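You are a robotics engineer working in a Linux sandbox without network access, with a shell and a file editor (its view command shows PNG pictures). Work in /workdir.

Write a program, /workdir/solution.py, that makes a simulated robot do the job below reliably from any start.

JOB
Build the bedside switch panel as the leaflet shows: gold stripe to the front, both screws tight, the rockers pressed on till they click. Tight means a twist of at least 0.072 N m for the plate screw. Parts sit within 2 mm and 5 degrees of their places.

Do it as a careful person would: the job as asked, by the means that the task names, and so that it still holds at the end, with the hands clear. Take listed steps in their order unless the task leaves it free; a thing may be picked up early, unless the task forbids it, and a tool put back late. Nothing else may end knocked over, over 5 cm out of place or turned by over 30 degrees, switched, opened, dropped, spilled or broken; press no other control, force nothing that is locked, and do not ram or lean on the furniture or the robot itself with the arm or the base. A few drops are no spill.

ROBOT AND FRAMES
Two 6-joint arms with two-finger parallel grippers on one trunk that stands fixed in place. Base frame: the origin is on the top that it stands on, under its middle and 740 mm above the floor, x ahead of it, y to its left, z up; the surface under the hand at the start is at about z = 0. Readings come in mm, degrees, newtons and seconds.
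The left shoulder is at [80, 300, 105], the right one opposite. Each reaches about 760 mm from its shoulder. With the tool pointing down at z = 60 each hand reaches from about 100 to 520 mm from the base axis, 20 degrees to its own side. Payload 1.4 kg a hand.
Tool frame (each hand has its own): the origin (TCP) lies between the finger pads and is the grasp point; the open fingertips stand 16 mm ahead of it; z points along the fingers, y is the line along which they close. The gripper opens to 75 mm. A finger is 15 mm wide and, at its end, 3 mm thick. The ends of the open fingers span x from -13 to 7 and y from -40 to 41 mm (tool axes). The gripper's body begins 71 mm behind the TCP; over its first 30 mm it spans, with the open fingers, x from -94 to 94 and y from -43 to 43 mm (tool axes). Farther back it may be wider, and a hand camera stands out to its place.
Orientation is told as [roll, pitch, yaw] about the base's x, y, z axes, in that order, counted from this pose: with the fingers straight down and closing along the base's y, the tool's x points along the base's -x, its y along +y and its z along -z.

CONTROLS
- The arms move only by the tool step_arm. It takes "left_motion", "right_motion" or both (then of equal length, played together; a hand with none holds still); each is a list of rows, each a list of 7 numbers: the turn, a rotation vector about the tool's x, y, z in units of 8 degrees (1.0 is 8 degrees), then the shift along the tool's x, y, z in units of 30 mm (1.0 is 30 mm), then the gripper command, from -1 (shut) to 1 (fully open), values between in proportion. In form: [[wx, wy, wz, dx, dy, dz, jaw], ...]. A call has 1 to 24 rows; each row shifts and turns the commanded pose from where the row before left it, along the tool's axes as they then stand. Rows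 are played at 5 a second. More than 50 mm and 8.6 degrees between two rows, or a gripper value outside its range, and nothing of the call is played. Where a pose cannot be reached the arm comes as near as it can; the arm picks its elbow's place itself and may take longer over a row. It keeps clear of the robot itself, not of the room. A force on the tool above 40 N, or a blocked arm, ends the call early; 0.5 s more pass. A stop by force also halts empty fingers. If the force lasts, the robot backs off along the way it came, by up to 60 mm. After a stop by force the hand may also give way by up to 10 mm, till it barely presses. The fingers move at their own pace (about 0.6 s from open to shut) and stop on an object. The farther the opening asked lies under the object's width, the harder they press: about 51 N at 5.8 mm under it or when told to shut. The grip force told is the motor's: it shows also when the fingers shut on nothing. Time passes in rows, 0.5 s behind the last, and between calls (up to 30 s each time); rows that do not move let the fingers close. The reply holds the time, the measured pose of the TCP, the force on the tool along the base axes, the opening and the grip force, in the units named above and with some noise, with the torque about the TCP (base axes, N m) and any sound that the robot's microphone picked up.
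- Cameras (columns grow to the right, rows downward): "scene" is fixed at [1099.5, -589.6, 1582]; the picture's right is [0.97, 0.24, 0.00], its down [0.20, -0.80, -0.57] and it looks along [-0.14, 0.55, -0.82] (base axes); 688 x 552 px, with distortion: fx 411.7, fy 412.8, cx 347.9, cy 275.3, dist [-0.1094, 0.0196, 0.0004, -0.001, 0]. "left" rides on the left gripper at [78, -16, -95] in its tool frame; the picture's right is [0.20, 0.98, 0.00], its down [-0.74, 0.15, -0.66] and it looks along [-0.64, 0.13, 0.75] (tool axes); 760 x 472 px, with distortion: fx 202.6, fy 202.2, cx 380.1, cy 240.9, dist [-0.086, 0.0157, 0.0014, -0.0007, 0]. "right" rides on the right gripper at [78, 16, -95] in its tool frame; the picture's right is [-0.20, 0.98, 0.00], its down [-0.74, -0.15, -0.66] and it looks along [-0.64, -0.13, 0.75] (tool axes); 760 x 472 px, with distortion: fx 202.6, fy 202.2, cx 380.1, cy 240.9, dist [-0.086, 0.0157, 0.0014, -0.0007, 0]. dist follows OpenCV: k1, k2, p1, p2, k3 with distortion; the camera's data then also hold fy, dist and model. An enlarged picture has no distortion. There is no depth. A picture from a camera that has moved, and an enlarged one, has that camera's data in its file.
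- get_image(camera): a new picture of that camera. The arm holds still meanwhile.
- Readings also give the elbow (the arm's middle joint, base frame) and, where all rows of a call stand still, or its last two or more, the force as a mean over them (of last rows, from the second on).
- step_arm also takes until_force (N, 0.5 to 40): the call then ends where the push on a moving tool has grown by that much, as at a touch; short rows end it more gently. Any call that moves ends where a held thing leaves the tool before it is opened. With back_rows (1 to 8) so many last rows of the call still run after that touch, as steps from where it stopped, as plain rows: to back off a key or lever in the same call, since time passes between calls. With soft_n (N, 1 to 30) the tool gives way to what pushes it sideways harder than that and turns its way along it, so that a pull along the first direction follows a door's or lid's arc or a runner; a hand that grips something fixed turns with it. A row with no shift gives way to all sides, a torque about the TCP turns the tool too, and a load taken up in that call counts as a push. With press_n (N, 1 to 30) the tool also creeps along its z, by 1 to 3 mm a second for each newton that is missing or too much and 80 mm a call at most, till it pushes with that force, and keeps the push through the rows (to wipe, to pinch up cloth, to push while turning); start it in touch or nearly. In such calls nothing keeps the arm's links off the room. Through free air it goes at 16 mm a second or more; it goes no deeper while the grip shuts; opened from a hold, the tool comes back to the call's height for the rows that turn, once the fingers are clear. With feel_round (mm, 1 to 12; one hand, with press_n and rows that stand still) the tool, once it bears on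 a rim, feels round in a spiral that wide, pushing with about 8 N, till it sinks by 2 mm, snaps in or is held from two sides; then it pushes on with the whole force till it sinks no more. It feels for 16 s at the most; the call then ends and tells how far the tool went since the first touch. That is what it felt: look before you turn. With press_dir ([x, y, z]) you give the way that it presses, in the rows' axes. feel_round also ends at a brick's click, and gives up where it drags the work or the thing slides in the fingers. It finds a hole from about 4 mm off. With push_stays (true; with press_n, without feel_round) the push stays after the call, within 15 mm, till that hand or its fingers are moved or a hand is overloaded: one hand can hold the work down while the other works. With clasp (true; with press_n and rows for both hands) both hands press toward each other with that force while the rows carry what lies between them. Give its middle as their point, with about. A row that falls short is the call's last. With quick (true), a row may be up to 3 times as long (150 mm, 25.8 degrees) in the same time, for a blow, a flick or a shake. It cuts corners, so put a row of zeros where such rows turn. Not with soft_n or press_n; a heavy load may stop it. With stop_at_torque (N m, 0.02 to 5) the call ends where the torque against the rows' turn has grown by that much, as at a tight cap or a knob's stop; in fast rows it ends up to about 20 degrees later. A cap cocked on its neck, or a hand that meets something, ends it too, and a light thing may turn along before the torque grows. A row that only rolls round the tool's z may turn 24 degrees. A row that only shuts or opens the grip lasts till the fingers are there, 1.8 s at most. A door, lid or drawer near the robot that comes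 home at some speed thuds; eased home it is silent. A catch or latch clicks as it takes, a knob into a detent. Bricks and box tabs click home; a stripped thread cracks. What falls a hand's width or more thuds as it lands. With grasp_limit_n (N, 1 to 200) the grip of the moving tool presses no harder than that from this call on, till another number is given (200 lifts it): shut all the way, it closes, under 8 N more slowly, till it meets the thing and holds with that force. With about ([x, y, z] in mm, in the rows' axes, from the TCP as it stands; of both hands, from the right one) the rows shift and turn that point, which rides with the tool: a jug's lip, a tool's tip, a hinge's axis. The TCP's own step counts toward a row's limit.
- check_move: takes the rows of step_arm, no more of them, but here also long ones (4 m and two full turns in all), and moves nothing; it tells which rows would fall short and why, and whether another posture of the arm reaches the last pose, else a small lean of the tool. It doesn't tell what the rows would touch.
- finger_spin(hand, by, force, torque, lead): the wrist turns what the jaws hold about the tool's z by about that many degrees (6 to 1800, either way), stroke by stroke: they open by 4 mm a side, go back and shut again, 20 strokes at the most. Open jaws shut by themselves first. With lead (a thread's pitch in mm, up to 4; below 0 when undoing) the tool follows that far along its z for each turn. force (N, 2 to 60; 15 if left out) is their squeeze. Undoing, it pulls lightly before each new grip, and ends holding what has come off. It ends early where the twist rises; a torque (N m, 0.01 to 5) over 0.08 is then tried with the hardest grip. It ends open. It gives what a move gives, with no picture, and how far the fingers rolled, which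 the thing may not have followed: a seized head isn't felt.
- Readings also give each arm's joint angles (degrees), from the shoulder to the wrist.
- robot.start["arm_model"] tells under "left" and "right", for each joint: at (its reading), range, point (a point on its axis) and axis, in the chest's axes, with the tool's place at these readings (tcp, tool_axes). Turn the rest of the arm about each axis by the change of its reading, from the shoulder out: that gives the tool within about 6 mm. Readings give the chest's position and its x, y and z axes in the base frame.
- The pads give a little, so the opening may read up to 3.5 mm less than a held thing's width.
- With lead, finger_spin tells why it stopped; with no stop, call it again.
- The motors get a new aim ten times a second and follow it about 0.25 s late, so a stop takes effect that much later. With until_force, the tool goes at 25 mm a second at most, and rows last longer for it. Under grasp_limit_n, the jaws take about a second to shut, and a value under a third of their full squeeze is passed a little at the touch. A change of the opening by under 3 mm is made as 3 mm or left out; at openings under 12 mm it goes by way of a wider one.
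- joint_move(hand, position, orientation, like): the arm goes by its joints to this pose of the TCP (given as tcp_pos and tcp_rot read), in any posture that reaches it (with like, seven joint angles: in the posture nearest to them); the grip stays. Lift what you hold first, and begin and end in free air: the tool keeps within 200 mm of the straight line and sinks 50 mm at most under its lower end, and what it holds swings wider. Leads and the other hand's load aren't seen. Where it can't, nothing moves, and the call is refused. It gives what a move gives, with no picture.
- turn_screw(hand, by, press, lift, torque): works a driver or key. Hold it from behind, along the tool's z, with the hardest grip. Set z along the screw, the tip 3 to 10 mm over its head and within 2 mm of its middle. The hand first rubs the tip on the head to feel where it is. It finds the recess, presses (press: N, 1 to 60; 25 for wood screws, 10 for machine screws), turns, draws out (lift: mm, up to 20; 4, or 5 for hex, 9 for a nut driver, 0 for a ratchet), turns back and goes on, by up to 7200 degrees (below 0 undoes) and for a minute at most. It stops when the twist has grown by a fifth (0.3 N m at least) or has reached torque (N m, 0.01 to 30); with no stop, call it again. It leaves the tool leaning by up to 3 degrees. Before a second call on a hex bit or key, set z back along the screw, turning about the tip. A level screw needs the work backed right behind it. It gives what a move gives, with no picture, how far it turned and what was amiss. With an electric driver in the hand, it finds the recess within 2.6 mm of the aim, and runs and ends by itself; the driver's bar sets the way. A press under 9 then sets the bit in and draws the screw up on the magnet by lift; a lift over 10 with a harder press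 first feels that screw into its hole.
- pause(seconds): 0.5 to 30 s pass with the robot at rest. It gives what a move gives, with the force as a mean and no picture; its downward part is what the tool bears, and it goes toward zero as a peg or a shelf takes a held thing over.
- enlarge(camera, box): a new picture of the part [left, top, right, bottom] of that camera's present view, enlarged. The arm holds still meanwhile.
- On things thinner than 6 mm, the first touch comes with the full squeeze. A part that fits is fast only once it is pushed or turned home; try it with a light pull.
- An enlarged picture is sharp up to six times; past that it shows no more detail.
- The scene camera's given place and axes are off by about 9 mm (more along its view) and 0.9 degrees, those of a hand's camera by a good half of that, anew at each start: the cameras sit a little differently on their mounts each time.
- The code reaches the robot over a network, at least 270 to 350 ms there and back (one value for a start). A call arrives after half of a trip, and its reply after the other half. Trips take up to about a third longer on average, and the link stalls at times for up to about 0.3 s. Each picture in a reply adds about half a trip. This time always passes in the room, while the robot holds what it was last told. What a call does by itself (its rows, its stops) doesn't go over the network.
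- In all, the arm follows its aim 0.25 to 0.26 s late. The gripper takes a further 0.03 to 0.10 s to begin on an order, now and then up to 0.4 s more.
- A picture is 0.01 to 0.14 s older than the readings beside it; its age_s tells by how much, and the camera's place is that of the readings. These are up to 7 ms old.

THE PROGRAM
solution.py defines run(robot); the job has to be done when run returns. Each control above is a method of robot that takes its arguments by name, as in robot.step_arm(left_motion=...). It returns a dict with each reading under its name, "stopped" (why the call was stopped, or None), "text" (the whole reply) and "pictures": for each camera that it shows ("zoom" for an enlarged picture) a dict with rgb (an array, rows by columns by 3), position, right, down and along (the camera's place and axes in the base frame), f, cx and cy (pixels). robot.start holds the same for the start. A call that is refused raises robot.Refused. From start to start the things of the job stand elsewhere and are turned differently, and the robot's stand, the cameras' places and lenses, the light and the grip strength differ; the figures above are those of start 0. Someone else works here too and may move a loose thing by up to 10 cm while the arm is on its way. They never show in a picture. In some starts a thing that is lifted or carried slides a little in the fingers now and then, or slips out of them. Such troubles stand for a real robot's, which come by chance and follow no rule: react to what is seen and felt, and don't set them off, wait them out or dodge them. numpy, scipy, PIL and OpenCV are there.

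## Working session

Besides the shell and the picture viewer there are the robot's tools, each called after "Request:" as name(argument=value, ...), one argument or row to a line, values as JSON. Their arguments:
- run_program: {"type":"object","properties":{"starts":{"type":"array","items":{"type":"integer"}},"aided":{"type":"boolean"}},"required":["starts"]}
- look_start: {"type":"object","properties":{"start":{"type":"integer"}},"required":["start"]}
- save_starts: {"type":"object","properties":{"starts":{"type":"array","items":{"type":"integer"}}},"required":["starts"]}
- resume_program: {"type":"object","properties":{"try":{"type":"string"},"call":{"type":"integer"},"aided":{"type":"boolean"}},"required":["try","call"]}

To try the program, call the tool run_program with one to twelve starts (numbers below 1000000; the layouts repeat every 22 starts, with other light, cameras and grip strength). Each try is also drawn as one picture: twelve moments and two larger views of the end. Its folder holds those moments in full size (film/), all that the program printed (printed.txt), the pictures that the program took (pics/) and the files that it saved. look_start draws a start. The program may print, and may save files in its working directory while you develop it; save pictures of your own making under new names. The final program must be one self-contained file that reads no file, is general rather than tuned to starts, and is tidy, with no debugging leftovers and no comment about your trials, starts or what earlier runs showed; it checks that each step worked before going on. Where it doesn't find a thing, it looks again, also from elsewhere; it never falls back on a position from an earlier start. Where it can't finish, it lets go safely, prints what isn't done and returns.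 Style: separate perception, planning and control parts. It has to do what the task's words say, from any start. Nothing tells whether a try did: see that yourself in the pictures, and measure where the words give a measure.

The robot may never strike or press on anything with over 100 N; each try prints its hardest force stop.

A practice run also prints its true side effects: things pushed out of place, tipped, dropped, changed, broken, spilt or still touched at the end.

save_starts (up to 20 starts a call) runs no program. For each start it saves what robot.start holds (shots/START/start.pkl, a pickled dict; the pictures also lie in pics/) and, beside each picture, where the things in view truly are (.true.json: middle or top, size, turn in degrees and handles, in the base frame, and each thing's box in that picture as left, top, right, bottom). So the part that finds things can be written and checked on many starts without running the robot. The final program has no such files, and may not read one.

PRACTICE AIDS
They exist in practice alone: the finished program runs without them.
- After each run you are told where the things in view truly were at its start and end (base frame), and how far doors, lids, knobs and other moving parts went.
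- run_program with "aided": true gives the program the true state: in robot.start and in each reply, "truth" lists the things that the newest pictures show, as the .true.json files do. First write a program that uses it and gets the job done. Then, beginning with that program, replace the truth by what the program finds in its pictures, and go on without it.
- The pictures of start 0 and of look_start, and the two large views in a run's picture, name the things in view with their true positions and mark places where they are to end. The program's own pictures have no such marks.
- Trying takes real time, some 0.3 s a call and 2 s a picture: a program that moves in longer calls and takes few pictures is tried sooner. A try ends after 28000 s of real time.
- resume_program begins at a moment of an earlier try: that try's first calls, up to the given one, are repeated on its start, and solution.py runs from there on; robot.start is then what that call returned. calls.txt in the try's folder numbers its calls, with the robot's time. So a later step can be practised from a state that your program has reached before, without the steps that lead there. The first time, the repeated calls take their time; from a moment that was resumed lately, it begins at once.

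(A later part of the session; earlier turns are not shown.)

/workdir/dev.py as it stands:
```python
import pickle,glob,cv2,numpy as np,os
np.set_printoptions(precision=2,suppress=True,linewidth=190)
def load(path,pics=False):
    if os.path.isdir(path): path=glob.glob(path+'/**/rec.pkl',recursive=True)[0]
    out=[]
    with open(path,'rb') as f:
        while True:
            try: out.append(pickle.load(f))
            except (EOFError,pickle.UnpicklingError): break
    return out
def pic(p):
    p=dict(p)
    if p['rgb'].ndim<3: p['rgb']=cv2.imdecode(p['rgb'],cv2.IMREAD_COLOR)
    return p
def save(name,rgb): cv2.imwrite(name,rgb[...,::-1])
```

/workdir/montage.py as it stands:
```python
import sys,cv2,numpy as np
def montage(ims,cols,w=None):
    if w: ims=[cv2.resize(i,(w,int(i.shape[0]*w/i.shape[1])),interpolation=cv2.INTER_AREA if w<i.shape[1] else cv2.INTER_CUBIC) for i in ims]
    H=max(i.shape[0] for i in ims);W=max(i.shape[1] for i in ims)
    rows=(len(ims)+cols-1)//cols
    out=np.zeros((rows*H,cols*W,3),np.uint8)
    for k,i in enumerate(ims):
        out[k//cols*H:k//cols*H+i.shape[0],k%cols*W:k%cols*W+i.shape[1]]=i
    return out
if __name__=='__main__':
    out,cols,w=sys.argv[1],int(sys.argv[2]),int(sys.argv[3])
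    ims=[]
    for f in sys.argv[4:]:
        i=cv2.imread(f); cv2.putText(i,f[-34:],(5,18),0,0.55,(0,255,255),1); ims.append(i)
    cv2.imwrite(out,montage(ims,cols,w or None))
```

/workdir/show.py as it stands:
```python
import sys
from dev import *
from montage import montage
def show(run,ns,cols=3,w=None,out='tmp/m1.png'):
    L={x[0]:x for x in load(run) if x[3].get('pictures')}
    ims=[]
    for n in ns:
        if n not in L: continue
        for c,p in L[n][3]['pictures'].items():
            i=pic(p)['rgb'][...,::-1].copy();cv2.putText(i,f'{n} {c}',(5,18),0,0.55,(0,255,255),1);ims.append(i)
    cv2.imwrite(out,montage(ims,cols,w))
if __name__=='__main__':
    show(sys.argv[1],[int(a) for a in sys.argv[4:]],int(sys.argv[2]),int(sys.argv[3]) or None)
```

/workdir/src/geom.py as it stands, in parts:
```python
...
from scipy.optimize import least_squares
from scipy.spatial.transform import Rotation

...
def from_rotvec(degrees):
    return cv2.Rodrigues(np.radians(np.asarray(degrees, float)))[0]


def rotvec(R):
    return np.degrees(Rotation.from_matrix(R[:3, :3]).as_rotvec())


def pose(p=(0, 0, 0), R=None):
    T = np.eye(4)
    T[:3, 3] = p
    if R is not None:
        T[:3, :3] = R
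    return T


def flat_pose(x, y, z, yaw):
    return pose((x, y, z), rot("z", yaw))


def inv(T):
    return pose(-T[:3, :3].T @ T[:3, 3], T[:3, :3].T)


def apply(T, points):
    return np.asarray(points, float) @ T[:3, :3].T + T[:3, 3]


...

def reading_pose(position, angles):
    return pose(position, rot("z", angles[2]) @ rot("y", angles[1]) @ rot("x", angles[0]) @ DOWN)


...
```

```bash
cd /workdir; python3 show.py runs/007_start1 3 660 4 7 9 10 12 13; python3 - <<'E'
from dev import *
L=load('runs/007_start1')
for x in L:
    if x[1]=='step_arm': print(x[0],len(x[2]['left_motion']),[l for l in x[3]['text'].split('\n') if not l.startswith(('left_','right','chest','time','left joints'))], [t for t in x[3].get('truth',[]) if t['name']=='wall box'])
E
```

```text
2 10 [] [{'name': 'wall box', 'centre': [504.0, 17.0, 24.0], 'size': [269.0, 105.0, 47.0], 'yaw': 52.0, 'tilt': 0, 'foot_top_z': [0.0, 47.0]}]
3 4 ['left hand out of reach, approached as far as the arm can: row 3 (row 3: joint 4 at its end (1 is at the shoulder); short by 18.0 mm and 0.0 degrees)'] [{'name': 'wall box', 'centre': [504.0, 17.0, 24.0], 'size': [269.0, 105.0, 47.0], 'yaw': 52.0, 'tilt': 0, 'foot_top_z': [0.0, 47.0]}]
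5 7 [] [{'name': 'wall box', 'centre': [504.0, 17.0, 24.0], 'size': [269.0, 105.0, 47.0], 'yaw': 52.0, 'tilt': 0, 'foot_top_z': [0.0, 47.0]}]
6 5 [] [{'name': 'wall box', 'centre': [503.0, 18.0, 25.0], 'size': [269.0, 105.0, 47.0], 'yaw': 53.0, 'tilt': 1, 'foot_top_z': [0.0, 50.0]}]
8 9 [] [{'name': 'wall box', 'centre': [487.0, 34.0, 28.0], 'size': [269.0, 105.0, 47.0], 'yaw': 55.0, 'tilt': 5, 'foot_top_z': [-1.0, 57.0]}]
11 20 [] [{'name': 'wall box', 'centre': [418.0, 15.0, 26.0], 'size': [269.0, 105.0, 47.0], 'yaw': 76.0, 'tilt': 3, 'foot_top_z': [0.0, 52.0]}]
14 9 [] [{'name': 'wall box', 'centre': [416.0, 15.0, 24.0], 'size': [269.0, 105.0, 47.0], 'yaw': 77.0, 'tilt': 0, 'foot_top_z': [0.0, 47.0]}]
15 5 [] [{'name': 'wall box', 'centre': [416.0, 15.0, 24.0], 'size': [269.0, 105.0, 47.0], 'yaw': 77.0, 'tilt': 0, 'foot_top_z': [0.0, 47.0]}]
16 4 [] [{'name': 'wall box', 'centre': [416.0, 15.0, 24.0], 'size': [269.0, 105.0, 47.0], 'yaw': 77.0, 'tilt': 0, 'foot_top_z': [0.0, 47.0]}]
```

View /workdir/tmp/m1.png

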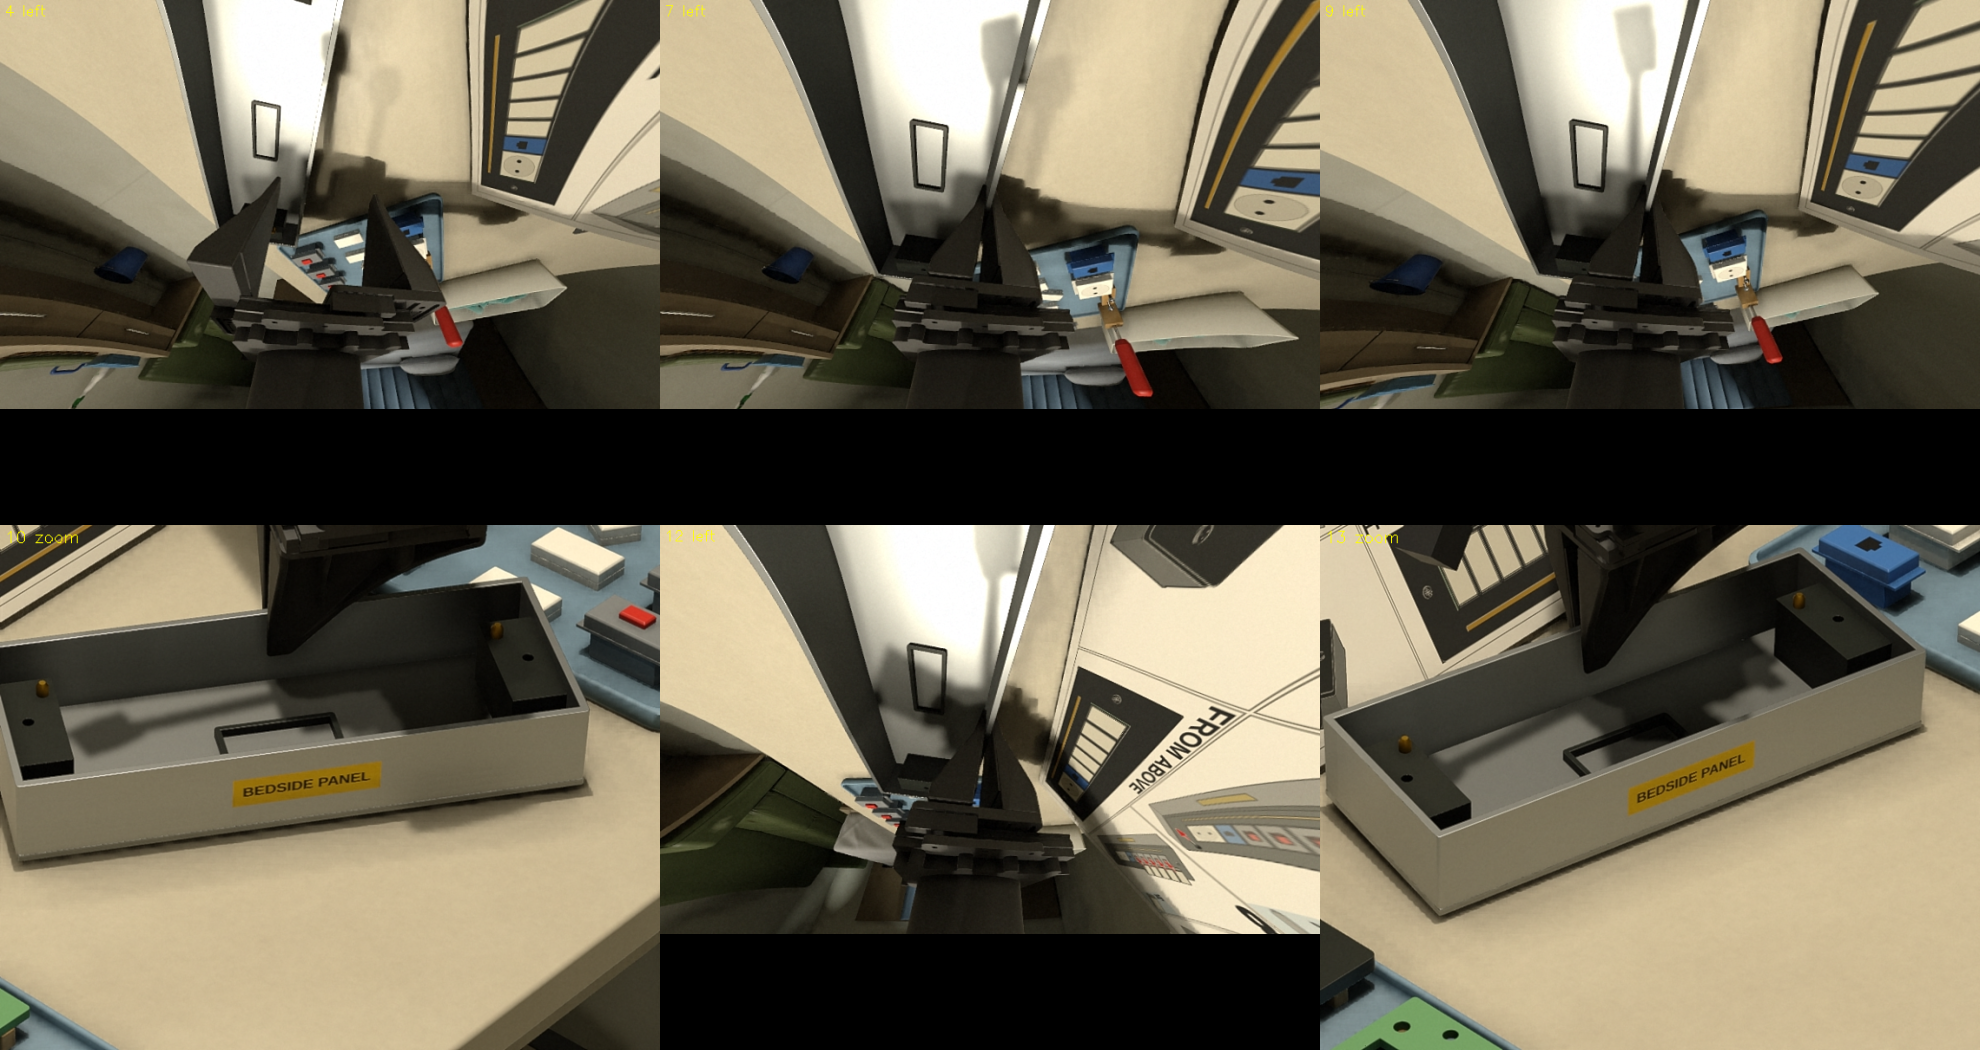

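```bash
cd /workdir
cat > src/vision.py <<'E'


# ======================================================================================
# Perception: pictures, edge models and fitting
# ======================================================================================

X, Y, Z = np.eye(3)


def unit(v):
    return v / (np.linalg.norm(v, axis=-1, keepdims=True) + 1e-12)


def dot(a, b):
    return np.einsum("...i,...i->...", a, b)


class Picture:
    """A picture with its lens. `told` is the camera's pose as read, `pose` as best known."""

    def __init__(self, data):
        self.rgb = np.ascontiguousarray(data["rgb"])
        self.size = np.array(self.rgb.shape[1::-1])
        self.focal = np.array([data["f"], data.get("fy", data["f"])], float)
        self.centre = np.array([data["cx"], data["cy"]], float)
        self.dist = np.array(data.get("dist", np.zeros(5)), float)
        u, _, vt = np.linalg.svd(np.array([data["right"], data["down"], data["along"]], float).T)
        self.told = pose(data["position"], u @ vt)
        self.pose = self.told
        self.hidden_by = []
        self.smooth = cv2.GaussianBlur(self.rgb.astype(np.float32), (0, 0), 0.7)
        self._maps = {}

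    def project(self, points):
        """Pixels of base-frame points; far outside the picture for points behind the lens."""
        c = (np.asarray(points, float) - self.pose[:3, 3]) @ self.pose[:3, :3]
        depth = np.maximum(c[..., 2], 1e-3)
        x, y = c[..., 0] / depth, c[..., 1] / depth
        if self.dist.any():
            k1, k2, p1, p2, _ = self.dist
            r2 = np.minimum(x * x + y * y, 12.0)
            gain = 1 + r2 * (k1 + k2 * r2)
            x, y = x * gain + 2 * p1 * x * y + p2 * (r2 + 2 * x * x), y * gain + p1 * (r2 + 2 * y * y) + 2 * p2 * x * y
        return np.clip(np.stack([x, y], -1) * self.focal + self.centre, -2e4, 2e4)

    def rays(self, uv):
        """Base-frame directions through these pixels."""
        K = np.array([[self.focal[0], 0, self.centre[0]], [0, self.focal[1], self.centre[1]], [0, 0, 1]])
        stop = (cv2.TERM_CRITERIA_COUNT, 30, 0)
        xy = cv2.undistortPointsIter(np.asarray(uv, float).reshape(-1, 1, 2), K, self.dist, None, None, stop)[:, 0]
        return unit(np.c_[xy, np.ones(len(xy))] @ self.pose[:3, :3].T)

    def on_level(self, uv, z):
        d = self.rays(uv)
        return self.pose[:3, 3] + d * ((z - self.pose[2, 3]) / np.minimum(d[:, 2:], -1e-3))

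    def inside(self, uv, rim=3):
        return ((uv >= rim) & (uv <= self.size - 1 - rim)).all(-1)

    def read(self, uv):
        """Colours at an array of pixels."""
        flat = np.asarray(uv, np.float32).reshape(-1, 2)
        rows = np.resize(flat, (-(-len(flat) // 1024), 1024, 2))
        values = cv2.remap(self.smooth, rows, None, cv2.INTER_LINEAR, borderMode=cv2.BORDER_REPLICATE)
        return values.reshape(-1, 3)[:len(flat)].reshape(np.shape(uv)[:-1] + (3,))

    def clear(self, points, others=()):
        """Which points lie in the picture with nothing known in front of them."""
        ok = self.inside(self.project(points))
        for shape, T in list(self.hidden_by) + list(others):
            back = inv(T)
            ok[ok] = ~shape.hides(apply(back, points[ok]), apply(back, self.pose[:3, 3]))
        return ok

    def edge_maps(self, spread):
        """Edge strength (0 to 1) for each of 12 directions, widened by `spread` pixels."""
        if spread not in self._maps:
            shrink = max(1, spread // 2)
            img = cv2.resize(self.smooth, None, fx=1 / shrink, fy=1 / shrink, interpolation=cv2.INTER_AREA)
            gx, gy = (cv2.Sobel(img, cv2.CV_32F, i, 1 - i, scale=0.125) for i in (1, 0))
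            xx, xy, yy = (cv2.blur(dot(a, b), (3, 3)) for a, b in ((gx, gx), (gx, gy), (gy, gy)))
            level = cv2.blur(img.mean(2), (5, 5)) + 25.0
            reach = max(1, round(spread / shrink))
            maps = []
            for a in np.arange(12) * np.pi / 12:
                c, s = np.cos(a), np.sin(a)
                across = np.sqrt(np.maximum(c * c * xx + 2 * c * s * xy + s * s * yy, 0))
                along = np.sqrt(np.maximum(s * s * xx - 2 * c * s * xy + c * c * yy, 0))
                g = (np.maximum(across - 1.8 * along, 0) / level).astype(np.float32)
                g = cv2.dilate(g / (g + 0.06), np.ones((2 * reach - 1,) * 2, np.uint8))
                maps.append(np.pad(cv2.GaussianBlur(g, (0, 0), 0.6 * reach), 1))
            self._maps[spread] = shrink, np.array(maps)
        return self._maps[spread]


class Shape:
    """A thing's edges and the convex solids that hide what lies behind them."""

    def __init__(self):
        self.edges = np.zeros((0, 14))
        self.solids = []
        self.corners = np.zeros((0, 3))

    def line(self, a, b, n1, n2=None, fillet=0.0, weight=1.0):
        """An edge between faces with these normals; a painted line has only one."""
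        row = np.r_[a, b, n1, n1 if n2 is None else n2, fillet, weight]
        self.edges = np.vstack([self.edges, row])
        return self

    def solid(self, points):
        points = np.asarray(points, float)
        planes = np.unique(ConvexHull(points).equations.round(5), axis=0)
        self.solids.append(planes)
        self.corners = np.vstack([self.corners, points])
        return self

    def cuboid(self, xs, ys, zs):
        return self.solid([[x, y, z] for x in xs for y in ys for z in zs])

    def rim(self, xs, ys, z, face=Z, out=1, fillet=0.0, weight=1.0, gap=0.5):
        """A level rectangle of edges: out is 1 round a block, -1 round an opening, 0 for paint."""
        for side, y in zip((-1, 1), ys):
            self.line((xs[0] + gap, y, z), (xs[1] - gap, y, z), face, side * out * Y if out else None, fillet, weight)
        for side, x in zip((-1, 1), xs):
            self.line((x, ys[0] + gap, z), (x, ys[1] - gap, z), face, side * out * X if out else None, fillet, weight)
        return self

    def block(self, xs, ys, zs, fillet=0.0, corner=None, weight=1.0, foot=0.3, filled=True):
        corner = fillet if corner is None else corner
        self.rim(xs, ys, zs[1], Z, 1, fillet, weight, corner + 0.5)
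        if foot:
            self.rim(xs, ys, zs[0], -Z, 1, 0.0, weight * foot, corner + 0.5)
        if zs[1] - zs[0] > 2 * fillet + 3:
            for i, x in zip((-1, 1), xs):
                for j, y in zip((-1, 1), ys):
                    self.line((x, y, zs[0] + 0.5), (x, y, zs[1] - fillet - 0.5), i * X, j * Y, corner, weight)
        return self.cuboid(xs, ys, zs) if filled else self

    def circle(self, centre, radius, face=Z, out=0, fillet=0.0, weight=1.0, count=16):
        for a in np.arange(count) * 2 * np.pi / count:
            radial, along = np.array([np.cos(a), np.sin(a), 0]), np.array([-np.sin(a), np.cos(a), 0])
            middle, half = centre + radius * radial, along * radius * np.pi / count * 0.7
            self.line(middle - half, middle + half, face, out * radial if out else None, fillet, weight)
        return self

    def rod(self, x, y, zs, radius, weight=1.0):
        """An upright cylinder, seen by its two outlines."""
        for a, b in (zs, zs[::-1]):
            self.line((x, y, a), (x, y, b), np.zeros(3), None, radius, weight)
        ring = [(x + radius * np.cos(a), y + radius * np.sin(a)) for a in np.arange(8) * np.pi / 4]
        return self.solid([(*p, z) for p in ring for z in zs])

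    def add(self, other, T=np.eye(4), weight=1.0):
        """Join another shape, standing at pose T in this one's frame."""
        e, R = other.edges, T[:3, :3]
        if weight:
            moved = np.c_[apply(T, e[:, 0:3]), apply(T, e[:, 3:6]), e[:, 6:9] @ R.T, e[:, 9:12] @ R.T,
                          e[:, 12], e[:, 13] * weight]
            self.edges = np.vstack([self.edges, moved])
        for planes in other.solids:
            normals = planes[:, :3] @ R.T
            self.solids.append(np.c_[normals, planes[:, 3] - normals @ T[:3, 3]])
        self.corners = np.vstack([self.corners, apply(T, other.corners)])
        return self

    def hides(self, points, eye, slack=0.12):
        """Whether the way from each point to the eye leads through a solid."""
        hidden = np.zeros(len(points), bool)
        for planes in self.solids:
            start = points @ planes[:, :3].T + planes[:, 3] + slack
            rate = (eye - points) @ planes[:, :3].T
            t = -start / np.where(np.abs(rate) < 1e-9, 1e-9, rate)
            enter = np.where(rate < 0, t, 0).max(1, initial=0)
            leave = np.where(rate >= 0, t, 1).min(1, initial=1)
            hidden |= enter < leave
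        return hidden

    def outline(self, index, fraction, eye):
        """Points, directions and weights of edge samples as they show from the eye."""
        e = self.edges[index]
        n1, n2, fillet = e[:, 6:9], e[:, 9:12], e[:, 12:13]
        along = unit(e[:, 3:6] - e[:, 0:3])
        points = e[:, 0:3] + fraction[:, None] * (e[:, 3:6] - e[:, 0:3])
        view = unit(eye - points)
        f1, f2 = dot(n1, view), dot(n2, view)
        is_rod, is_paint = ~n1.any(1), dot(n1, n2) > 0.99
        crease = (np.minimum(f1, f2) > 0) & ~is_paint
        sideways = unit(np.cross(along, view))
        sideways *= np.where(is_rod | (dot(sideways, n1 + n2) > 0), 1, -1)[:, None]
        bulge = np.where(crease[:, None], unit(n1 + n2), sideways)
        points = points + fillet * (bulge - (n1 + n2))
        weight = e[:, 13] * (is_rod | (np.maximum(f1, f2) > 0.08)) * np.where(crease & (fillet[:, 0] > 0.4), 0.25, 1)
        return points, along, weight, points + fillet * (n1 + n2 + is_rod[:, None] * 0.1 * bulge) * 0.6

    def samples(self, T, pic, step, others=()):
        """Edge samples about `step` pixels apart that the picture shows of this shape at pose T."""
        a, b = self.edges[:, 0:3], self.edges[:, 3:6]
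        distance = np.linalg.norm(apply(T, (a + b) / 2) - pic.pose[:3, 3], axis=1)
        length = np.linalg.norm(b - a, axis=1) * pic.focal[0] / np.maximum(distance, 60)
        count = np.clip(np.round(length / step), 1, 200).astype(int)
        index = np.repeat(np.arange(len(a)), count)
        fraction = (np.arange(len(index)) - np.repeat(np.cumsum(count) - count, count) + 0.5) / count[index]
        eye = apply(inv(T), pic.pose[:3, 3])
        _, _, weight, outer = self.outline(index, fraction, eye)
        ok = weight > 0
        ok[ok] = pic.clear(apply(T, outer[ok]), others)
        ok[ok] = ~self.hides(outer[ok], eye)
        return index[ok], fraction[ok], np.minimum(length / step, 1)[index[ok]]


class Trace:
    """The visible edge samples of a shape in one picture."""

    def __init__(self, shape, T, pic, step=6.0, others=()):
        self.pic = pic
        self.index, self.fraction, share = shape.samples(T, pic, step, others)
        local, along, weight, _ = shape.outline(self.index, self.fraction, apply(inv(T), pic.pose[:3, 3]))
        self.points, self.weight = apply(T, local), weight * share
        self.uv = pic.project(self.points)
        self.slope = np.stack([pic.project(self.points + 0.1 * a) - self.uv for a in np.eye(3)], -1) * 10
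        tangent = unit(np.einsum("nij,nj->ni", self.slope, along @ T[:3, :3].T))
        self.normal = np.c_[-tangent[:, 1], tangent[:, 0]]

    def motion(self, centre):
        """Pixel motion (n x 2 x 6) for shifts in mm and turns in degrees about the centre."""
        turn = np.cross((self.points - centre)[:, None, :], self.slope) * np.pi / 180
        return np.concatenate([self.slope, turn], 2)

    def peaks(self, reach, keep=4):
        """Offsets along the normals, and strengths from 0 to 1, of the picture's edges near each sample."""
        steps = np.arange(-reach - 2, reach + 3)
        line = self.uv[:, None] + steps[:, None] * self.normal[:, None]
        tangent = np.c_[self.normal[:, 1], -self.normal[:, 0]][:, None]
        colours = sum(self.pic.read(line + t * tangent) for t in (-2, -1, 0, 1, 2)) / 5
        slope = np.linalg.norm(colours[:, 2:] - colours[:, :-2], axis=2) / 2
        level = ndimage.uniform_filter1d(colours.mean(2), 5, axis=1)[:, 2:-2] + 25.0
        before, here, after = slope[:, :-2], slope[:, 1:-1], slope[:, 2:]
        strength = np.maximum(here - 0.8, 0) / level * ((here > before) & (here >= after))
        strength *= self.pic.inside(line[:, 2:-2], 1)
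        offset = steps[2:-2] + 0.5 * (before - after) / np.minimum(before - 2 * here + after, -1e-6)
        best = np.argsort(-strength, axis=1)[:, :keep]
        strength = np.take_along_axis(strength, best, 1)
        return np.take_along_axis(offset, best, 1), strength / (strength + 0.05)


class Fit:
    """A fitted pose, its covariance (shift, then turn, base axes) and the share of edges that were found."""

    def __init__(self, T, covariance, support, amount):
        self.pose, self.covariance, self.support, self.amount = T, covariance, support, amount


def nudged(T, v):
    """T shifted, and turned about its own origin, along the base axes."""
    return pose(T[:3, 3] + v[:3], from_rotvec(v[3:]) @ T[:3, :3])


def difference(T, T0):
    return np.r_[T[:3, 3] - T0[:3, 3], rotvec(T[:3, :3] @ T0[:3, :3].T)]


def refine(shape, T, pics, sigma, others=(), prior=None, widths=(4.0, 2.0, 1.0)):
    """Pull a shape's pose onto the edges of the pictures. sigma says how far it may lie from the prior."""
    prior = T if prior is None else prior
    sigma = np.asarray(sigma, float)
    stiffness = np.diag(sigma ** -2.0) if sigma.ndim == 1 else np.linalg.inv(sigma)
    normal, support, amount = stiffness, 0.0, 0.0
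    for width in widths:
        traces = [t for t in (Trace(shape, T, p, 6.0, others) for p in pics) if len(t.uv)]
        if not traces:
            break
        offsets, strengths = map(np.vstack, zip(*(t.peaks(int(2.5 * width) + 1) for t in traces)))
        J = np.vstack([np.einsum("ni,nij->nj", t.normal, t.motion(T[:3, 3])) for t in traces])
        weight = np.concatenate([t.weight for t in traces])
        away, v = difference(T, prior), np.zeros(6)
        for w in np.linspace(width, 0.65 * width, 6):
            misfit = offsets - (J @ v)[:, None]
            belief = strengths * np.exp(-0.5 * (misfit / w) ** 2)
            belief /= belief.sum(1, keepdims=True) + 0.3
            trust = weight * belief.sum(1) / (3.0 * w * w)
            target = (belief * offsets).sum(1) / (belief.sum(1) + 1e-9)
            normal = J.T @ (J * trust[:, None]) + stiffness
            v = np.linalg.solve(normal, J.T @ (trust * target) - stiffness @ away)
        T = nudged(T, v)
        hit = (strengths * np.exp(-0.5 * ((offsets - (J @ v)[:, None]) / 1.2) ** 2)).max(1)
        support, amount = weight @ hit / weight.sum(), weight.sum()
    return Fit(T, np.linalg.inv(normal), support, amount)


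def lattice(**ranges):
    """All combinations of offsets; each of x, y, z, roll, pitch, yaw is given as (reach, step)."""
    axes = []
    for name in ("x", "y", "z", "roll", "pitch", "yaw"):
        reach, step = ranges.get(name, (0, 1))
        n = int(np.ceil(reach / step - 1e-6))
        axes.append(np.arange(-n, n + 1) * step)
    return np.stack(np.meshgrid(*axes, indexing="ij"), -1).reshape(-1, 6)


def score_offsets(shape, T, pics, offsets, blur, others=(), most=260):
    """How well the shape's edges meet the pictures' edges, for each small offset from T; blur in mm."""
    total, amount = np.zeros(len(offsets)), 1e-6
    for pic in pics:
        trace = Trace(shape, T, pic, 8.0, others)
        if len(trace.uv) < 4:
            continue
        pick = np.linspace(0, len(trace.uv) - 1, min(most, len(trace.uv))).astype(int)
        scale = np.median(np.linalg.norm(trace.slope, axis=(1, 2))) / np.sqrt(2)
        shrink, maps = pic.edge_maps(int(np.clip(round(blur * scale), 1, 10)))
        motion = (trace.motion(T[:3, 3])[pick] / shrink).astype(np.float32)
        uv = ((trace.uv[pick] + 0.5) / shrink + 1).astype(np.float32)
        turn = np.round(np.arctan2(trace.normal[pick, 1], trace.normal[pick, 0]) * 12 / np.pi).astype(int) % 12
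        weight = trace.weight[pick] * len(trace.uv) / len(pick)
        for i in range(0, len(offsets), 4000):
            chunk = offsets[i:i + 4000].astype(np.float32)
            u = np.clip(uv[:, 0] + chunk @ motion[:, 0].T, 0, maps.shape[2] - 1).astype(int)
            v = np.clip(uv[:, 1] + chunk @ motion[:, 1].T, 0, maps.shape[1] - 1).astype(int)
            total[i:i + 4000] += maps[turn, v, u] @ weight
        amount += weight.sum()
    return total / amount


def best_apart(offsets, scores, count, apart):
    """Indices of the best-scoring offsets that lie at least `apart` (six numbers) from one another."""
    scores, chosen = scores.copy(), []
    while len(chosen) < count and np.isfinite(scores.max()):
        chosen.append(int(scores.argmax()))
        scores[(np.abs(offsets - offsets[chosen[-1]]) <= apart).all(1)] = -np.inf
    return chosen


def locate(shape, T, pics, offsets, blur, sigma, others=(), tries=3):
    """Search the offsets round T, refine the best few and return the best fit."""
    scores = score_offsets(shape, T, pics, offsets, blur, others)
    apart = np.r_[[1.6 * blur] * 3, [4.0] * 3]
    fits = [refine(shape, nudged(T, offsets[i]), pics, sigma, others, prior=T)
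            for i in best_apart(offsets, scores, tries, apart)]
    return max(fits, key=lambda fit: fit.support)
E
sed -i 's/^from scipy.spatial.transform import Rotation/from scipy.spatial import ConvexHull\nfrom scipy.spatial.transform import Rotation/' src/geom.py
cat > vis.py <<'E'
from dev import *
from montage import montage
def draw(pic,items,scale=1,gamma=0.7):
    im=(255*(pic.rgb[...,::-1]/255.)**gamma).astype(np.uint8)
    im=cv2.resize(im,None,fx=scale,fy=scale,interpolation=cv2.INTER_CUBIC) if scale!=1 else np.ascontiguousarray(im)
    for k,it in enumerate(items):
        t=it if not isinstance(it,tuple) else TRACE(it[0],it[1],pic,5.0,it[2] if len(it)>2 else ())
        col=[(0,255,0),(255,0,255),(0,255,255),(255,255,0),(0,0,255)][k%5]
        for u in t.uv: cv2.circle(im,tuple(np.round(((u+.5)*scale-.5)*16).astype(int)),14,col,-1,cv2.LINE_AA,4)
    return im
E
cat > tmp/top.py <<'E'
from vis import *
exec(open('src/geom.py').read());exec(open('src/vision.py').read())
L={x[0]:x for x in load('runs/006_start1') if x[3].get('pictures')}
def P(n): return Picture(pic(list(L[n][3]['pictures'].values())[0]))
def pts(n,uvs,z,c,yaw,off=(0,0)):
    p=P(n);uv=(np.array(uvs,float)-off)*760/660
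    print(n,apply(inv(flat_pose(*c,0,yaw)),p.on_level(uv,z))[:,:2].round(1).tolist())
pts(9,[(703,527),(862,737),(872,545),(968,690),(988,527),(999,525),(819,559),(822,637)],19,(515,-316),90,(660,410))
pts(10,[(1880,481),(1814,712),(1715,545),(1690,698),(1474,582),(1464,585),(1773,541),(1805,611)],19,(515,-316),90,(1320,410))
pts(5,[(768,214),(835,308),(1206,111),(1182,242),(773,273),(1235,175),(817,356),(1233,283),(849,329),(851,336),(1176,270)],22,(403,-316),90,(660,0))
pts(54,[(763,120),(786,131)],47,(504,17),52,(660,0))
pts(54,[(922,203),(1108,132),(981,97),(1065,120)],35,(504,17),52,(660,0))
pts(55,[(1602,135),(1680,118),(1650,256),(1714,243)],8,(504,17),52,(1320,0))
pts(56,[(256,697),(440,667),(353,704)],35,(504,17),52,(0,410))
pts(56,[(251,610),(425,578),(221,657),(486,608)],4,(504,17),52,(0,410))
pts(56,[(222,760),(514,714)],47,(504,17),52,(0,410))
pts(11,[(104,1025),(479,975),(134,1110),(492,1064),(160,1067),(443,1029)],24,(580,-316),90,(0,820))
pts(73,[(265,933),(391,958),(253,1146),(356,1168),(286,1035),(344,1047),(284,1076),(298,1090),(324,1095)],30.5,(400,207),90,(0,820))
pts(74,[(864,934),(1085,998),(808,1139),(1000,1179),(901,1067),(979,1086),(857,1075),(1026,1060)],30.5,(400,270),90,(660,820))
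pts(92,[(929,196),(1053,219),(891,347),(993,370)],30.5,(563,263),90,(660,0))
pts(92,[(941,276),(991,283),(930,331),(976,339)],34.5,(563,263),90,(660,0))
E
PYTHONPATH=. python3 tmp/top.py
```

```text
Traceback (most recent call last):
  File "/workdir/tmp/top.py", line 1, in <module>
    from vis import *
  File "/workdir/vis.py", line 1, in <module>
    from dev import *
  File "/workdir/dev.py", line 1, in <module>
    import pickle,glob,cv2,numpy as np,os
ModuleNotFoundError: No module named 'cv2'
```

```bash
cd /workdir; echo $PYTHONPATH; cat > py <<'E'
#!/bin/bash
cd /workdir; PYTHONPATH=/workdir:$PYTHONPATH exec python3 "$@"
E
chmod +x py; ./py tmp/top.py
```

```text
9 [[-131.7, 39.4], [-132.0, -19.2], [-102.7, 28.5], [-102.5, -11.1], [-79.1, 27.6], [-76.9, 27.5], [-114.5, 27.7], [-124.7, 9.4]]
10 [[130.4, 28.1], [126.1, -29.2], [99.8, 20.7], [97.5, -18.5], [51.1, 22.8], [49.0, 22.6], [111.4, 19.1], [120.2, 0.1]]
5 [[-106.4, 35.7], [-104.3, -14.8], [110.1, 27.3], [106.7, -23.4], [-126.1, 10.9], [128.4, 1.2], [-138.7, -42.2], [140.4, -53.0], [-104.4, -29.1], [-106.1, -33.9], [105.2, -37.8]]
54 [[-145.9, -49.9], [-142.5, -46.6]]
54 [[-113.7, -29.9], [-110.4, 33.3], [-128.8, 1.9], [-117.0, 22.1]]
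55 [[-41.4, -10.0], [-38.0, 15.9], [16.9, -12.5], [20.0, 14.3]]
56 [[89.3, -31.4], [96.9, 28.3], [108.3, -2.6]]
56 [[84.7, -29.0], [91.3, 29.3], [108.1, -47.8], [117.6, 47.3]]
56 [[105.0, -49.6], [117.1, 48.2]]
11 [[-29.7, 17.5], [22.1, 15.6], [-30.1, -0.8], [21.5, -2.7], [-24.3, 7.3], [15.8, 6.1]]
73 [[-11.9, 21.6], [11.3, 22.1], [-13.6, -21.8], [9.6, -22.5], [-7.3, 4.0], [4.3, 4.0], [-7.4, -4.4], [-4.4, -6.8], [1.1, -6.8]]
74 [[-28.6, 22.1], [17.8, 19.4], [-30.1, -23.5], [17.5, -24.7], [-14.1, -2.1], [3.9, -2.8], [-22.9, -5.8], [11.5, 4.8]]
92 [[-11.0, 20.7], [10.5, 21.7], [-13.8, -26.3], [9.8, -27.5]]
92 [[-6.4, 5.9], [2.9, 6.8], [-6.2, -11.8], [3.4, -11.4]]
```

```bash
cd /workdir; cat > tmp/pm.py <<'E'
# parametric models (origin: middle of the underside)
def m_box(p):
    s=Shape();L,W,H,w,f=p['L']/2,p['W']/2,p['H'],p['wall'],p['floor']
    s.block((-L,L),(-W,W),(0,H),fillet=p['fil'],corner=p['cor'],filled=False)
    s.rim((-L+w,L-w),(-W+w,W-w),H,Z,-1)
    s.rim((-L+w,L-w),(-W+w,W-w),f,Z,0,weight=0.4)
    s.cuboid((-L,L),(-W,W),(0,f))
    for k in (-1,1):
        s.cuboid((-L,L),(k*W,k*(W-w)),(0,H));s.cuboid((k*L,k*(L-w)),(-W,W),(0,H))
        s.block(sorted((k*p['lx'],k*(L-w+2))),(-p['ly'],p['ly']),(f,p['lz']),foot=1)
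        s.circle((k*p['sx'],0,p['lz']),p['sr'],Z,-1)
        s.rod(k*p['px'],p['py'],(p['lz']+.5,p['lz']+5),p['pr'])
        s.circle((k*p['px'],p['py'],p['pz']),p['pt'],Z,1,count=8)
    a,b,c,d=p['ra'],p['rb'],p['ra']+p['rw'],p['rb']+p['rw']
    s.block((-c,c),(-d,d),(f,p['rz']),corner=1.5,foot=1,filled=False);s.rim((-a,a),(-b,b),p['rz'],Z,-1);s.rim((-a,a),(-b,b),f,Z,0)
    for k in (-1,1): s.cuboid((-c,c),(k*b,k*d),(f,p['rz']));s.cuboid((k*a,k*c),(-d,d),(f,p['rz']))
    return s
P_box=dict(L=269,W=105,H=47,wall=4,floor=4,fil=0.3,cor=2,lx=104,ly=31,lz=34,sx=120,sr=3,px=111,py=19,pr=3,pz=43,pt=1.5,ra=27,rb=10.5,rw=2.5,rz=9)
def m_grid(p):
    s=Shape();L,W,H=p['L']/2,p['W']/2,p['H']
    s.block((-L,L),(-W,W),(0,H),fillet=p['fil'],corner=p['cor'],foot=1,filled=False)
    pt,b,y=p['pitch'],p['bar']/2,p['oy']
    e=[-4*pt+k*pt for k in range(7)]+[4*pt]
    for a,c in zip(e,e[1:]):
        s.rim((a+b,c-b),(-y,y),H,Z,-1);s.rim((a+b,c-b),(-y,y),0,-Z,-1)
    for a in e[1:-1]: s.cuboid((a-b,a+b),(-y,y),(0,H))
    for k in (-1,1):
        s.cuboid((-L,L),(k*y,k*W),(0,H));s.cuboid((k*(4*pt-b),k*L),(-W,W),(0,H))
        s.circle((k*p['sx'],0,H),p['sr'],Z,-1);s.circle((k*p['px'],p['py'],H),p['pr'],Z,-1)
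    return s
P_grid=dict(L=256,W=60,H=5,fil=0.3,cor=2,pitch=25,bar=2,oy=20,sx=120,sr=3,px=111,py=19,pr=3.4)
def m_cover(p):
    s=Shape();L,W,H=p['L']/2,p['W']/2,p['H']
    s.block((-L,L),(-W,W),(p['z0'],H),fillet=p['fil'],corner=p['cor'],foot=1,filled=False)
    x,y=p['ox'],p['oy']
    s.rim((-x,x),(-y,y),H,Z,-1);s.rim((-x,x),(-y,y),p['z1'],-Z,-1)
    s.rim((-p['gx'],p['gx']),(p['g0'],p['g1']),H,Z,0)
    for k in (-1,1):
        s.cuboid((-L,L),(k*y,k*W),(max(p['z0'],p['z1']),H));s.cuboid((k*x,k*L),(-W,W),(max(p['z0'],p['z1']),H))
        s.circle((k*p['sx'],0,H),p['sr'],Z,-1)
    return s
P_cover=dict(L=269,W=105,H=8,z0=3.5,z1=3.5,fil=0.5,cor=3,ox=101,oy=24,gx=100,g0=-38,g1=-33.5,sx=120,sr=3)
def m_term(p):
    s=Shape();L,W,H=p['L']/2,p['W']/2,p['H']
    s.block((-L,L),(-W,W),(0,H),fillet=p['fil'],foot=1)
    for k in range(-2,3): s.circle((k*p['pitch'],0,H+p['dz']),p['r'])
    return s
P_term=dict(L=52,W=20,H=20,fil=0.5,pitch=10,r=2.7,dz=0.1)
def m_mod(p):
    s=Shape()
    s.block((-p['bx'],p['bx']),(-p['by'],p['by']),(0,p['f0']),corner=0.5,foot=0.6)
    s.block((-p['fx'],p['fx']),(-p['fy'],p['fy']),(p['f0'],p['f1']),foot=1)
    s.block((-p['tx'],p['tx']),(-p['ty'],p['ty']),(p['f1'],p['H']),fillet=p['fil'],foot=0.5)
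    if 'kx' in p: s.block((-p['kx'],p['kx']),(-p['ky'],p['ky']),(p['H'],p['kz']),fillet=p['kf'],foot=1)
    if 'jx' in p:
        a,b,c,d,e=p['jx'],p['j1'],p['j0'],p['jn'],p['j2']
        q=[(-a,b),(a,b),(a,c),(d,c),(d,e),(-d,e),(-d,c),(-a,c),(-a,b)]
        for u,v in zip(q,q[1:]): s.line((*u,p['H']+.1),(*v,p['H']+.1),Z)
    if 'hx' in p:
        for k in (-1,1): s.circle((k*p['hx'],0,p['H']+p['hz']),p['hr'])
    return s
P_sw=dict(bx=11,by=19.5,f0=16,fx=12,fy=28,f1=17.5,tx=12,ty=23,H=26.5,fil=1,kx=5,ky=9,kz=30.5,kf=0.8)
P_jack=dict(bx=11,by=19.5,f0=16,fx=12,fy=28,f1=17.5,tx=12,ty=23,H=26.5,fil=1,jx=6,j1=4,j0=-4.4,jn=2.8,j2=-6.8)
P_sock=dict(bx=23.5,by=19.5,f0=16,fx=24.5,fy=28,f1=17.5,tx=24.5,ty=23,H=26.5,fil=1,hx=9.5,hr=2.4,hz=0.1)
def m_rocker(p):
    return Shape().block((-p['x'],p['x']),(-p['y'],p['y']),(0,p['H']),fillet=p['fil'],corner=p['cor'],foot=1)
P_rocker=dict(x=11,y=22,H=11,fil=1,cor=1)
E
cat > tmp/ba.py <<'E'
import vis,sys
from vis import *
exec(open('src/geom.py').read());exec(open('src/vision.py').read());exec(open('tmp/pm.py').read())
vis.TRACE=Trace
def groups(run):
    out=[];last=None
    for x in load(run):
        if x[3].get('pictures') and x[0]>0:
            p=Picture(pic(list(x[3]['pictures'].values())[0]));p.n=x[0]
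            if last is None or np.abs(p.told-last.told).max()>0.6 or np.abs(p.told-last.told)[:3,:3].max()>.003: out.append([])
            out[-1].append(p);last=p
    return out
def ba(build,par,views,sig,its=6,width=(3,2,1.5,1,1,1)):
    par=dict(par);p0=dict(par);names=list(par)
    for it in range(its):
        s=build(par);pert=[build(dict(par,**{n:par[n]+.02})) for n in names]
        K=len(names);N=K+6*len(views);H=np.zeros((N,N));g=np.zeros(N);w=width[min(it,len(width)-1)]
        for i,n in enumerate(names):
            k=sig.get(n,1.5)**-2;H[i,i]+=k;g[i]-=k*(par[n]-p0[n])
        for vi,v in enumerate(views):
            T=v['T'];idx=np.r_[:K,K+6*vi+np.arange(6)]
            H[idx[K:],idx[K:]]+=0.01
            for p in v['pics']:
                t=Trace(s,T,p,4.0)
                if len(t.uv)<3: continue
                eye=apply(inv(T),p.pose[:3,3])
                Jn=np.einsum('ni,nij->nj',t.normal,t.motion(T[:3,3]))
                Jp=np.stack([dot(Jn[:,:3],apply(T,q.outline(t.index,t.fraction,eye)[0])-t.points)/.02 if len(q.edges)==len(s.edges) else 0*t.weight for q in pert],1)
                off,st=t.peaks(int(2.5*w)+1)
                b=st*np.exp(-.5*(off/w)**2);b/=b.sum(1,keepdims=True)+.3
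                tr=t.weight*b.sum(1)/(3*w*w);tg=(b*off).sum(1)/(b.sum(1)+1e-9)
                J=np.c_[Jp,Jn];H[np.ix_(idx,idx)]+=J.T@(J*tr[:,None]);g[idx]+=J.T@(tr*tg)
        d=np.linalg.solve(H,g)*1.4;sd=np.sqrt(np.diag(np.linalg.inv(H)))
        for i,n in enumerate(names): par[n]+=d[i]
        for vi,v in enumerate(views): v['T']=nudged(v['T'],d[K+6*vi:K+6*vi+6])
    print(' '.join(f'{n}={par[n]:.2f}({sd[i]:.2f})' for i,n in enumerate(names)))
    return par
def init(build,par,T,gs,big=True):
    views=[];s=build(par)
    for g in gs:
        pics=[p for p in g if not p.dist.any() and len(Trace(s,T,p).uv)>20]
        if not pics: continue
        if big:
            wide=[p for p in g if p.dist.any()]
            off=lattice(x=(21,3),y=(21,3),z=(12,4),yaw=(4,2),roll=(3,3),pitch=(3,3))
            sc=score_offsets(s,T,wide,off,2.5)
            fs=[refine(s,refine(s,nudged(T,off[i]),wide,[20]*3+[5]*3,widths=(4,4,3,2,1)).pose,pics,[20]*3+[5]*3,widths=(6,4,3,2,1)) for i in best_apart(off,sc,4,np.r_[4,4,4,2,2,2])]
            f=max(fs,key=lambda f:f.support)
        else:
            f=locate(s,T,pics,lattice(x=(16,1),y=(16,1),z=(8,2),yaw=(4,2)),1.0,[20]*3+[3]*3)
            f=refine(s,f.pose,pics,[20]*3+[3]*3,widths=(5,4,3,2,1))
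        print([p.n for p in pics],round(f.support,2),difference(f.pose,T))
        views.append(dict(pics=pics,T=f.pose,sup=f.support))
    return views
def sheet(build,par,views,ns,out='tmp/m1.png',cols=3):
    s=build(par);ims=[draw(p,[(s,v['T'])]) for v in views for p in v['pics'] if p.n in ns]
    cv2.imwrite(out,montage(ims,cols,660))
E
cat > tmp/ba1.py <<'E'
exec(open('tmp/ba.py').read())
G=groups('runs/006_start1');print([g[0].n for g in G])
V={}
V['grid']=init(m_grid,P_grid,flat_pose(515,-316,14,90),G[:5]);pg=ba(m_grid,P_grid,V['grid'],dict(L=.01,fil=.2,cor=.2),10)
V['cover']=init(m_cover,P_cover,flat_pose(403,-316,14,90),G[:2]+G[3:5]);pc=ba(m_cover,P_cover,V['cover'],dict(L=.01,H=.001,fil=.3,cor=.2),10,(6,5,4,3,2,1))
V['box']=init(m_box,P_box,flat_pose(504,17,0,52),G[5:8]+G[14:17]);pb=ba(m_box,P_box,V['box'],dict(L=.01,H=.01,fil=.3,cor=.3),14,(8,8,6,5,4,3,2,1))
ims=[draw(p,[(b(q),v['T'])]) for k,b,q,ns in (('grid',m_grid,pg,[24,25]),('cover',m_cover,pc,[7,39]),('box',m_box,pb,[54,55,62,101,108])) for v in V[k] for p in v['pics'] if p.n in ns]
cv2.imwrite('tmp/m1.png',montage(ims,3,660))
E
time ./py tmp/ba1.py
```

```text
[4, 13, 22, 28, 37, 46, 52, 58, 65, 72, 79, 86, 90, 94, 98, 104, 110, 115]
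[5, 6, 8, 9, 10, 11] 0.59 [-7.5  -1.57  3.75  0.02  3.26 -2.2 ]
[14, 15, 16, 17, 18, 19, 20] 0.66 [-9.48  2.5   3.46  0.8   2.64 -2.06]
[23, 24, 25, 26] 0.61 [-7.55  2.01  3.34  0.72  3.11 -2.11]
[29, 30, 31, 32, 33, 34, 35] 0.6 [-10.19  -1.64   4.15   0.1    2.64  -1.69]
[38, 40, 41, 42, 43, 44] 0.59 [-0.74  1.85  4.82  0.59  2.69 -2.23]
L=256.00(0.01) W=59.88(0.03) H=4.74(0.02) fil=0.02(0.05) cor=1.90(0.11) pitch=25.01(0.01) bar=2.45(0.01) oy=20.50(0.02) sx=120.02(0.06) sr=3.40(0.04) px=110.00(0.06) py=19.03(0.05) pr=3.63(0.03)
[5, 6, 7, 8, 10] 0.59 [-7.61  2.37 11.08  0.22  3.3  -2.14]
[14, 15, 16, 17] 0.4 [ -2.04 -23.13 -27.21  -1.45  11.35  -2.72]
[29, 30, 31, 32, 34] 0.61 [-10.27   1.66  11.7   -0.01   4.35  -1.68]
[38, 39, 40, 41, 42] 0.54 [-0.55  5.27  9.36  0.61  2.74 -2.37]
L=269.00(0.01) W=104.99(0.06) H=8.00(0.00) z0=3.50(1.50) z1=7.80(0.06) fil=0.51(0.13) cor=3.00(0.20) ox=100.75(0.08) oy=24.27(0.03) gx=100.33(0.37) g0=-37.99(0.04) g1=-37.99(0.04) sx=119.86(0.16) sr=3.41(0.09)
[47, 48, 49, 50] 0.57 [-9.23 -7.49  0.75 -0.25  3.24 -1.49]
[53, 54, 55, 56] 0.59 [-10.14  -8.92   0.93  -0.46   3.46  -1.64]
[59, 60, 61, 62] 0.58 [ -8.96 -14.26   0.33  -0.61   4.07  -1.69]
[99, 100, 101, 102] 0.57 [  3.71 -10.62  -1.97   0.04  -1.85  -1.51]
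[105, 106, 107, 108] 0.55 [  6.81 -13.07  -1.15  -0.37  -2.09  -1.71]
[111, 112, 113, 114] 0.57 [  6.9  -13.64   0.59  -2.42  -2.62  -2.56]
L=269.00(0.01) W=104.83(0.04) H=47.00(0.01) wall=3.70(0.02) floor=5.75(0.03) fil=-0.35(0.06) cor=1.45(0.08) lx=104.14(0.03) ly=30.02(0.02) lz=39.79(0.03) sx=120.13(0.08) sr=2.69(0.05) px=110.14(0.09) py=19.03(0.07) pr=2.93(0.05) pz=43.00(1.50) pt=1.50(1.50) ra=28.05(0.03) rb=11.53(0.03) rw=1.09(0.03) rz=9.21(0.03)
real	0m23.730s
user	0m30.861s
sys	0m0.872s
```

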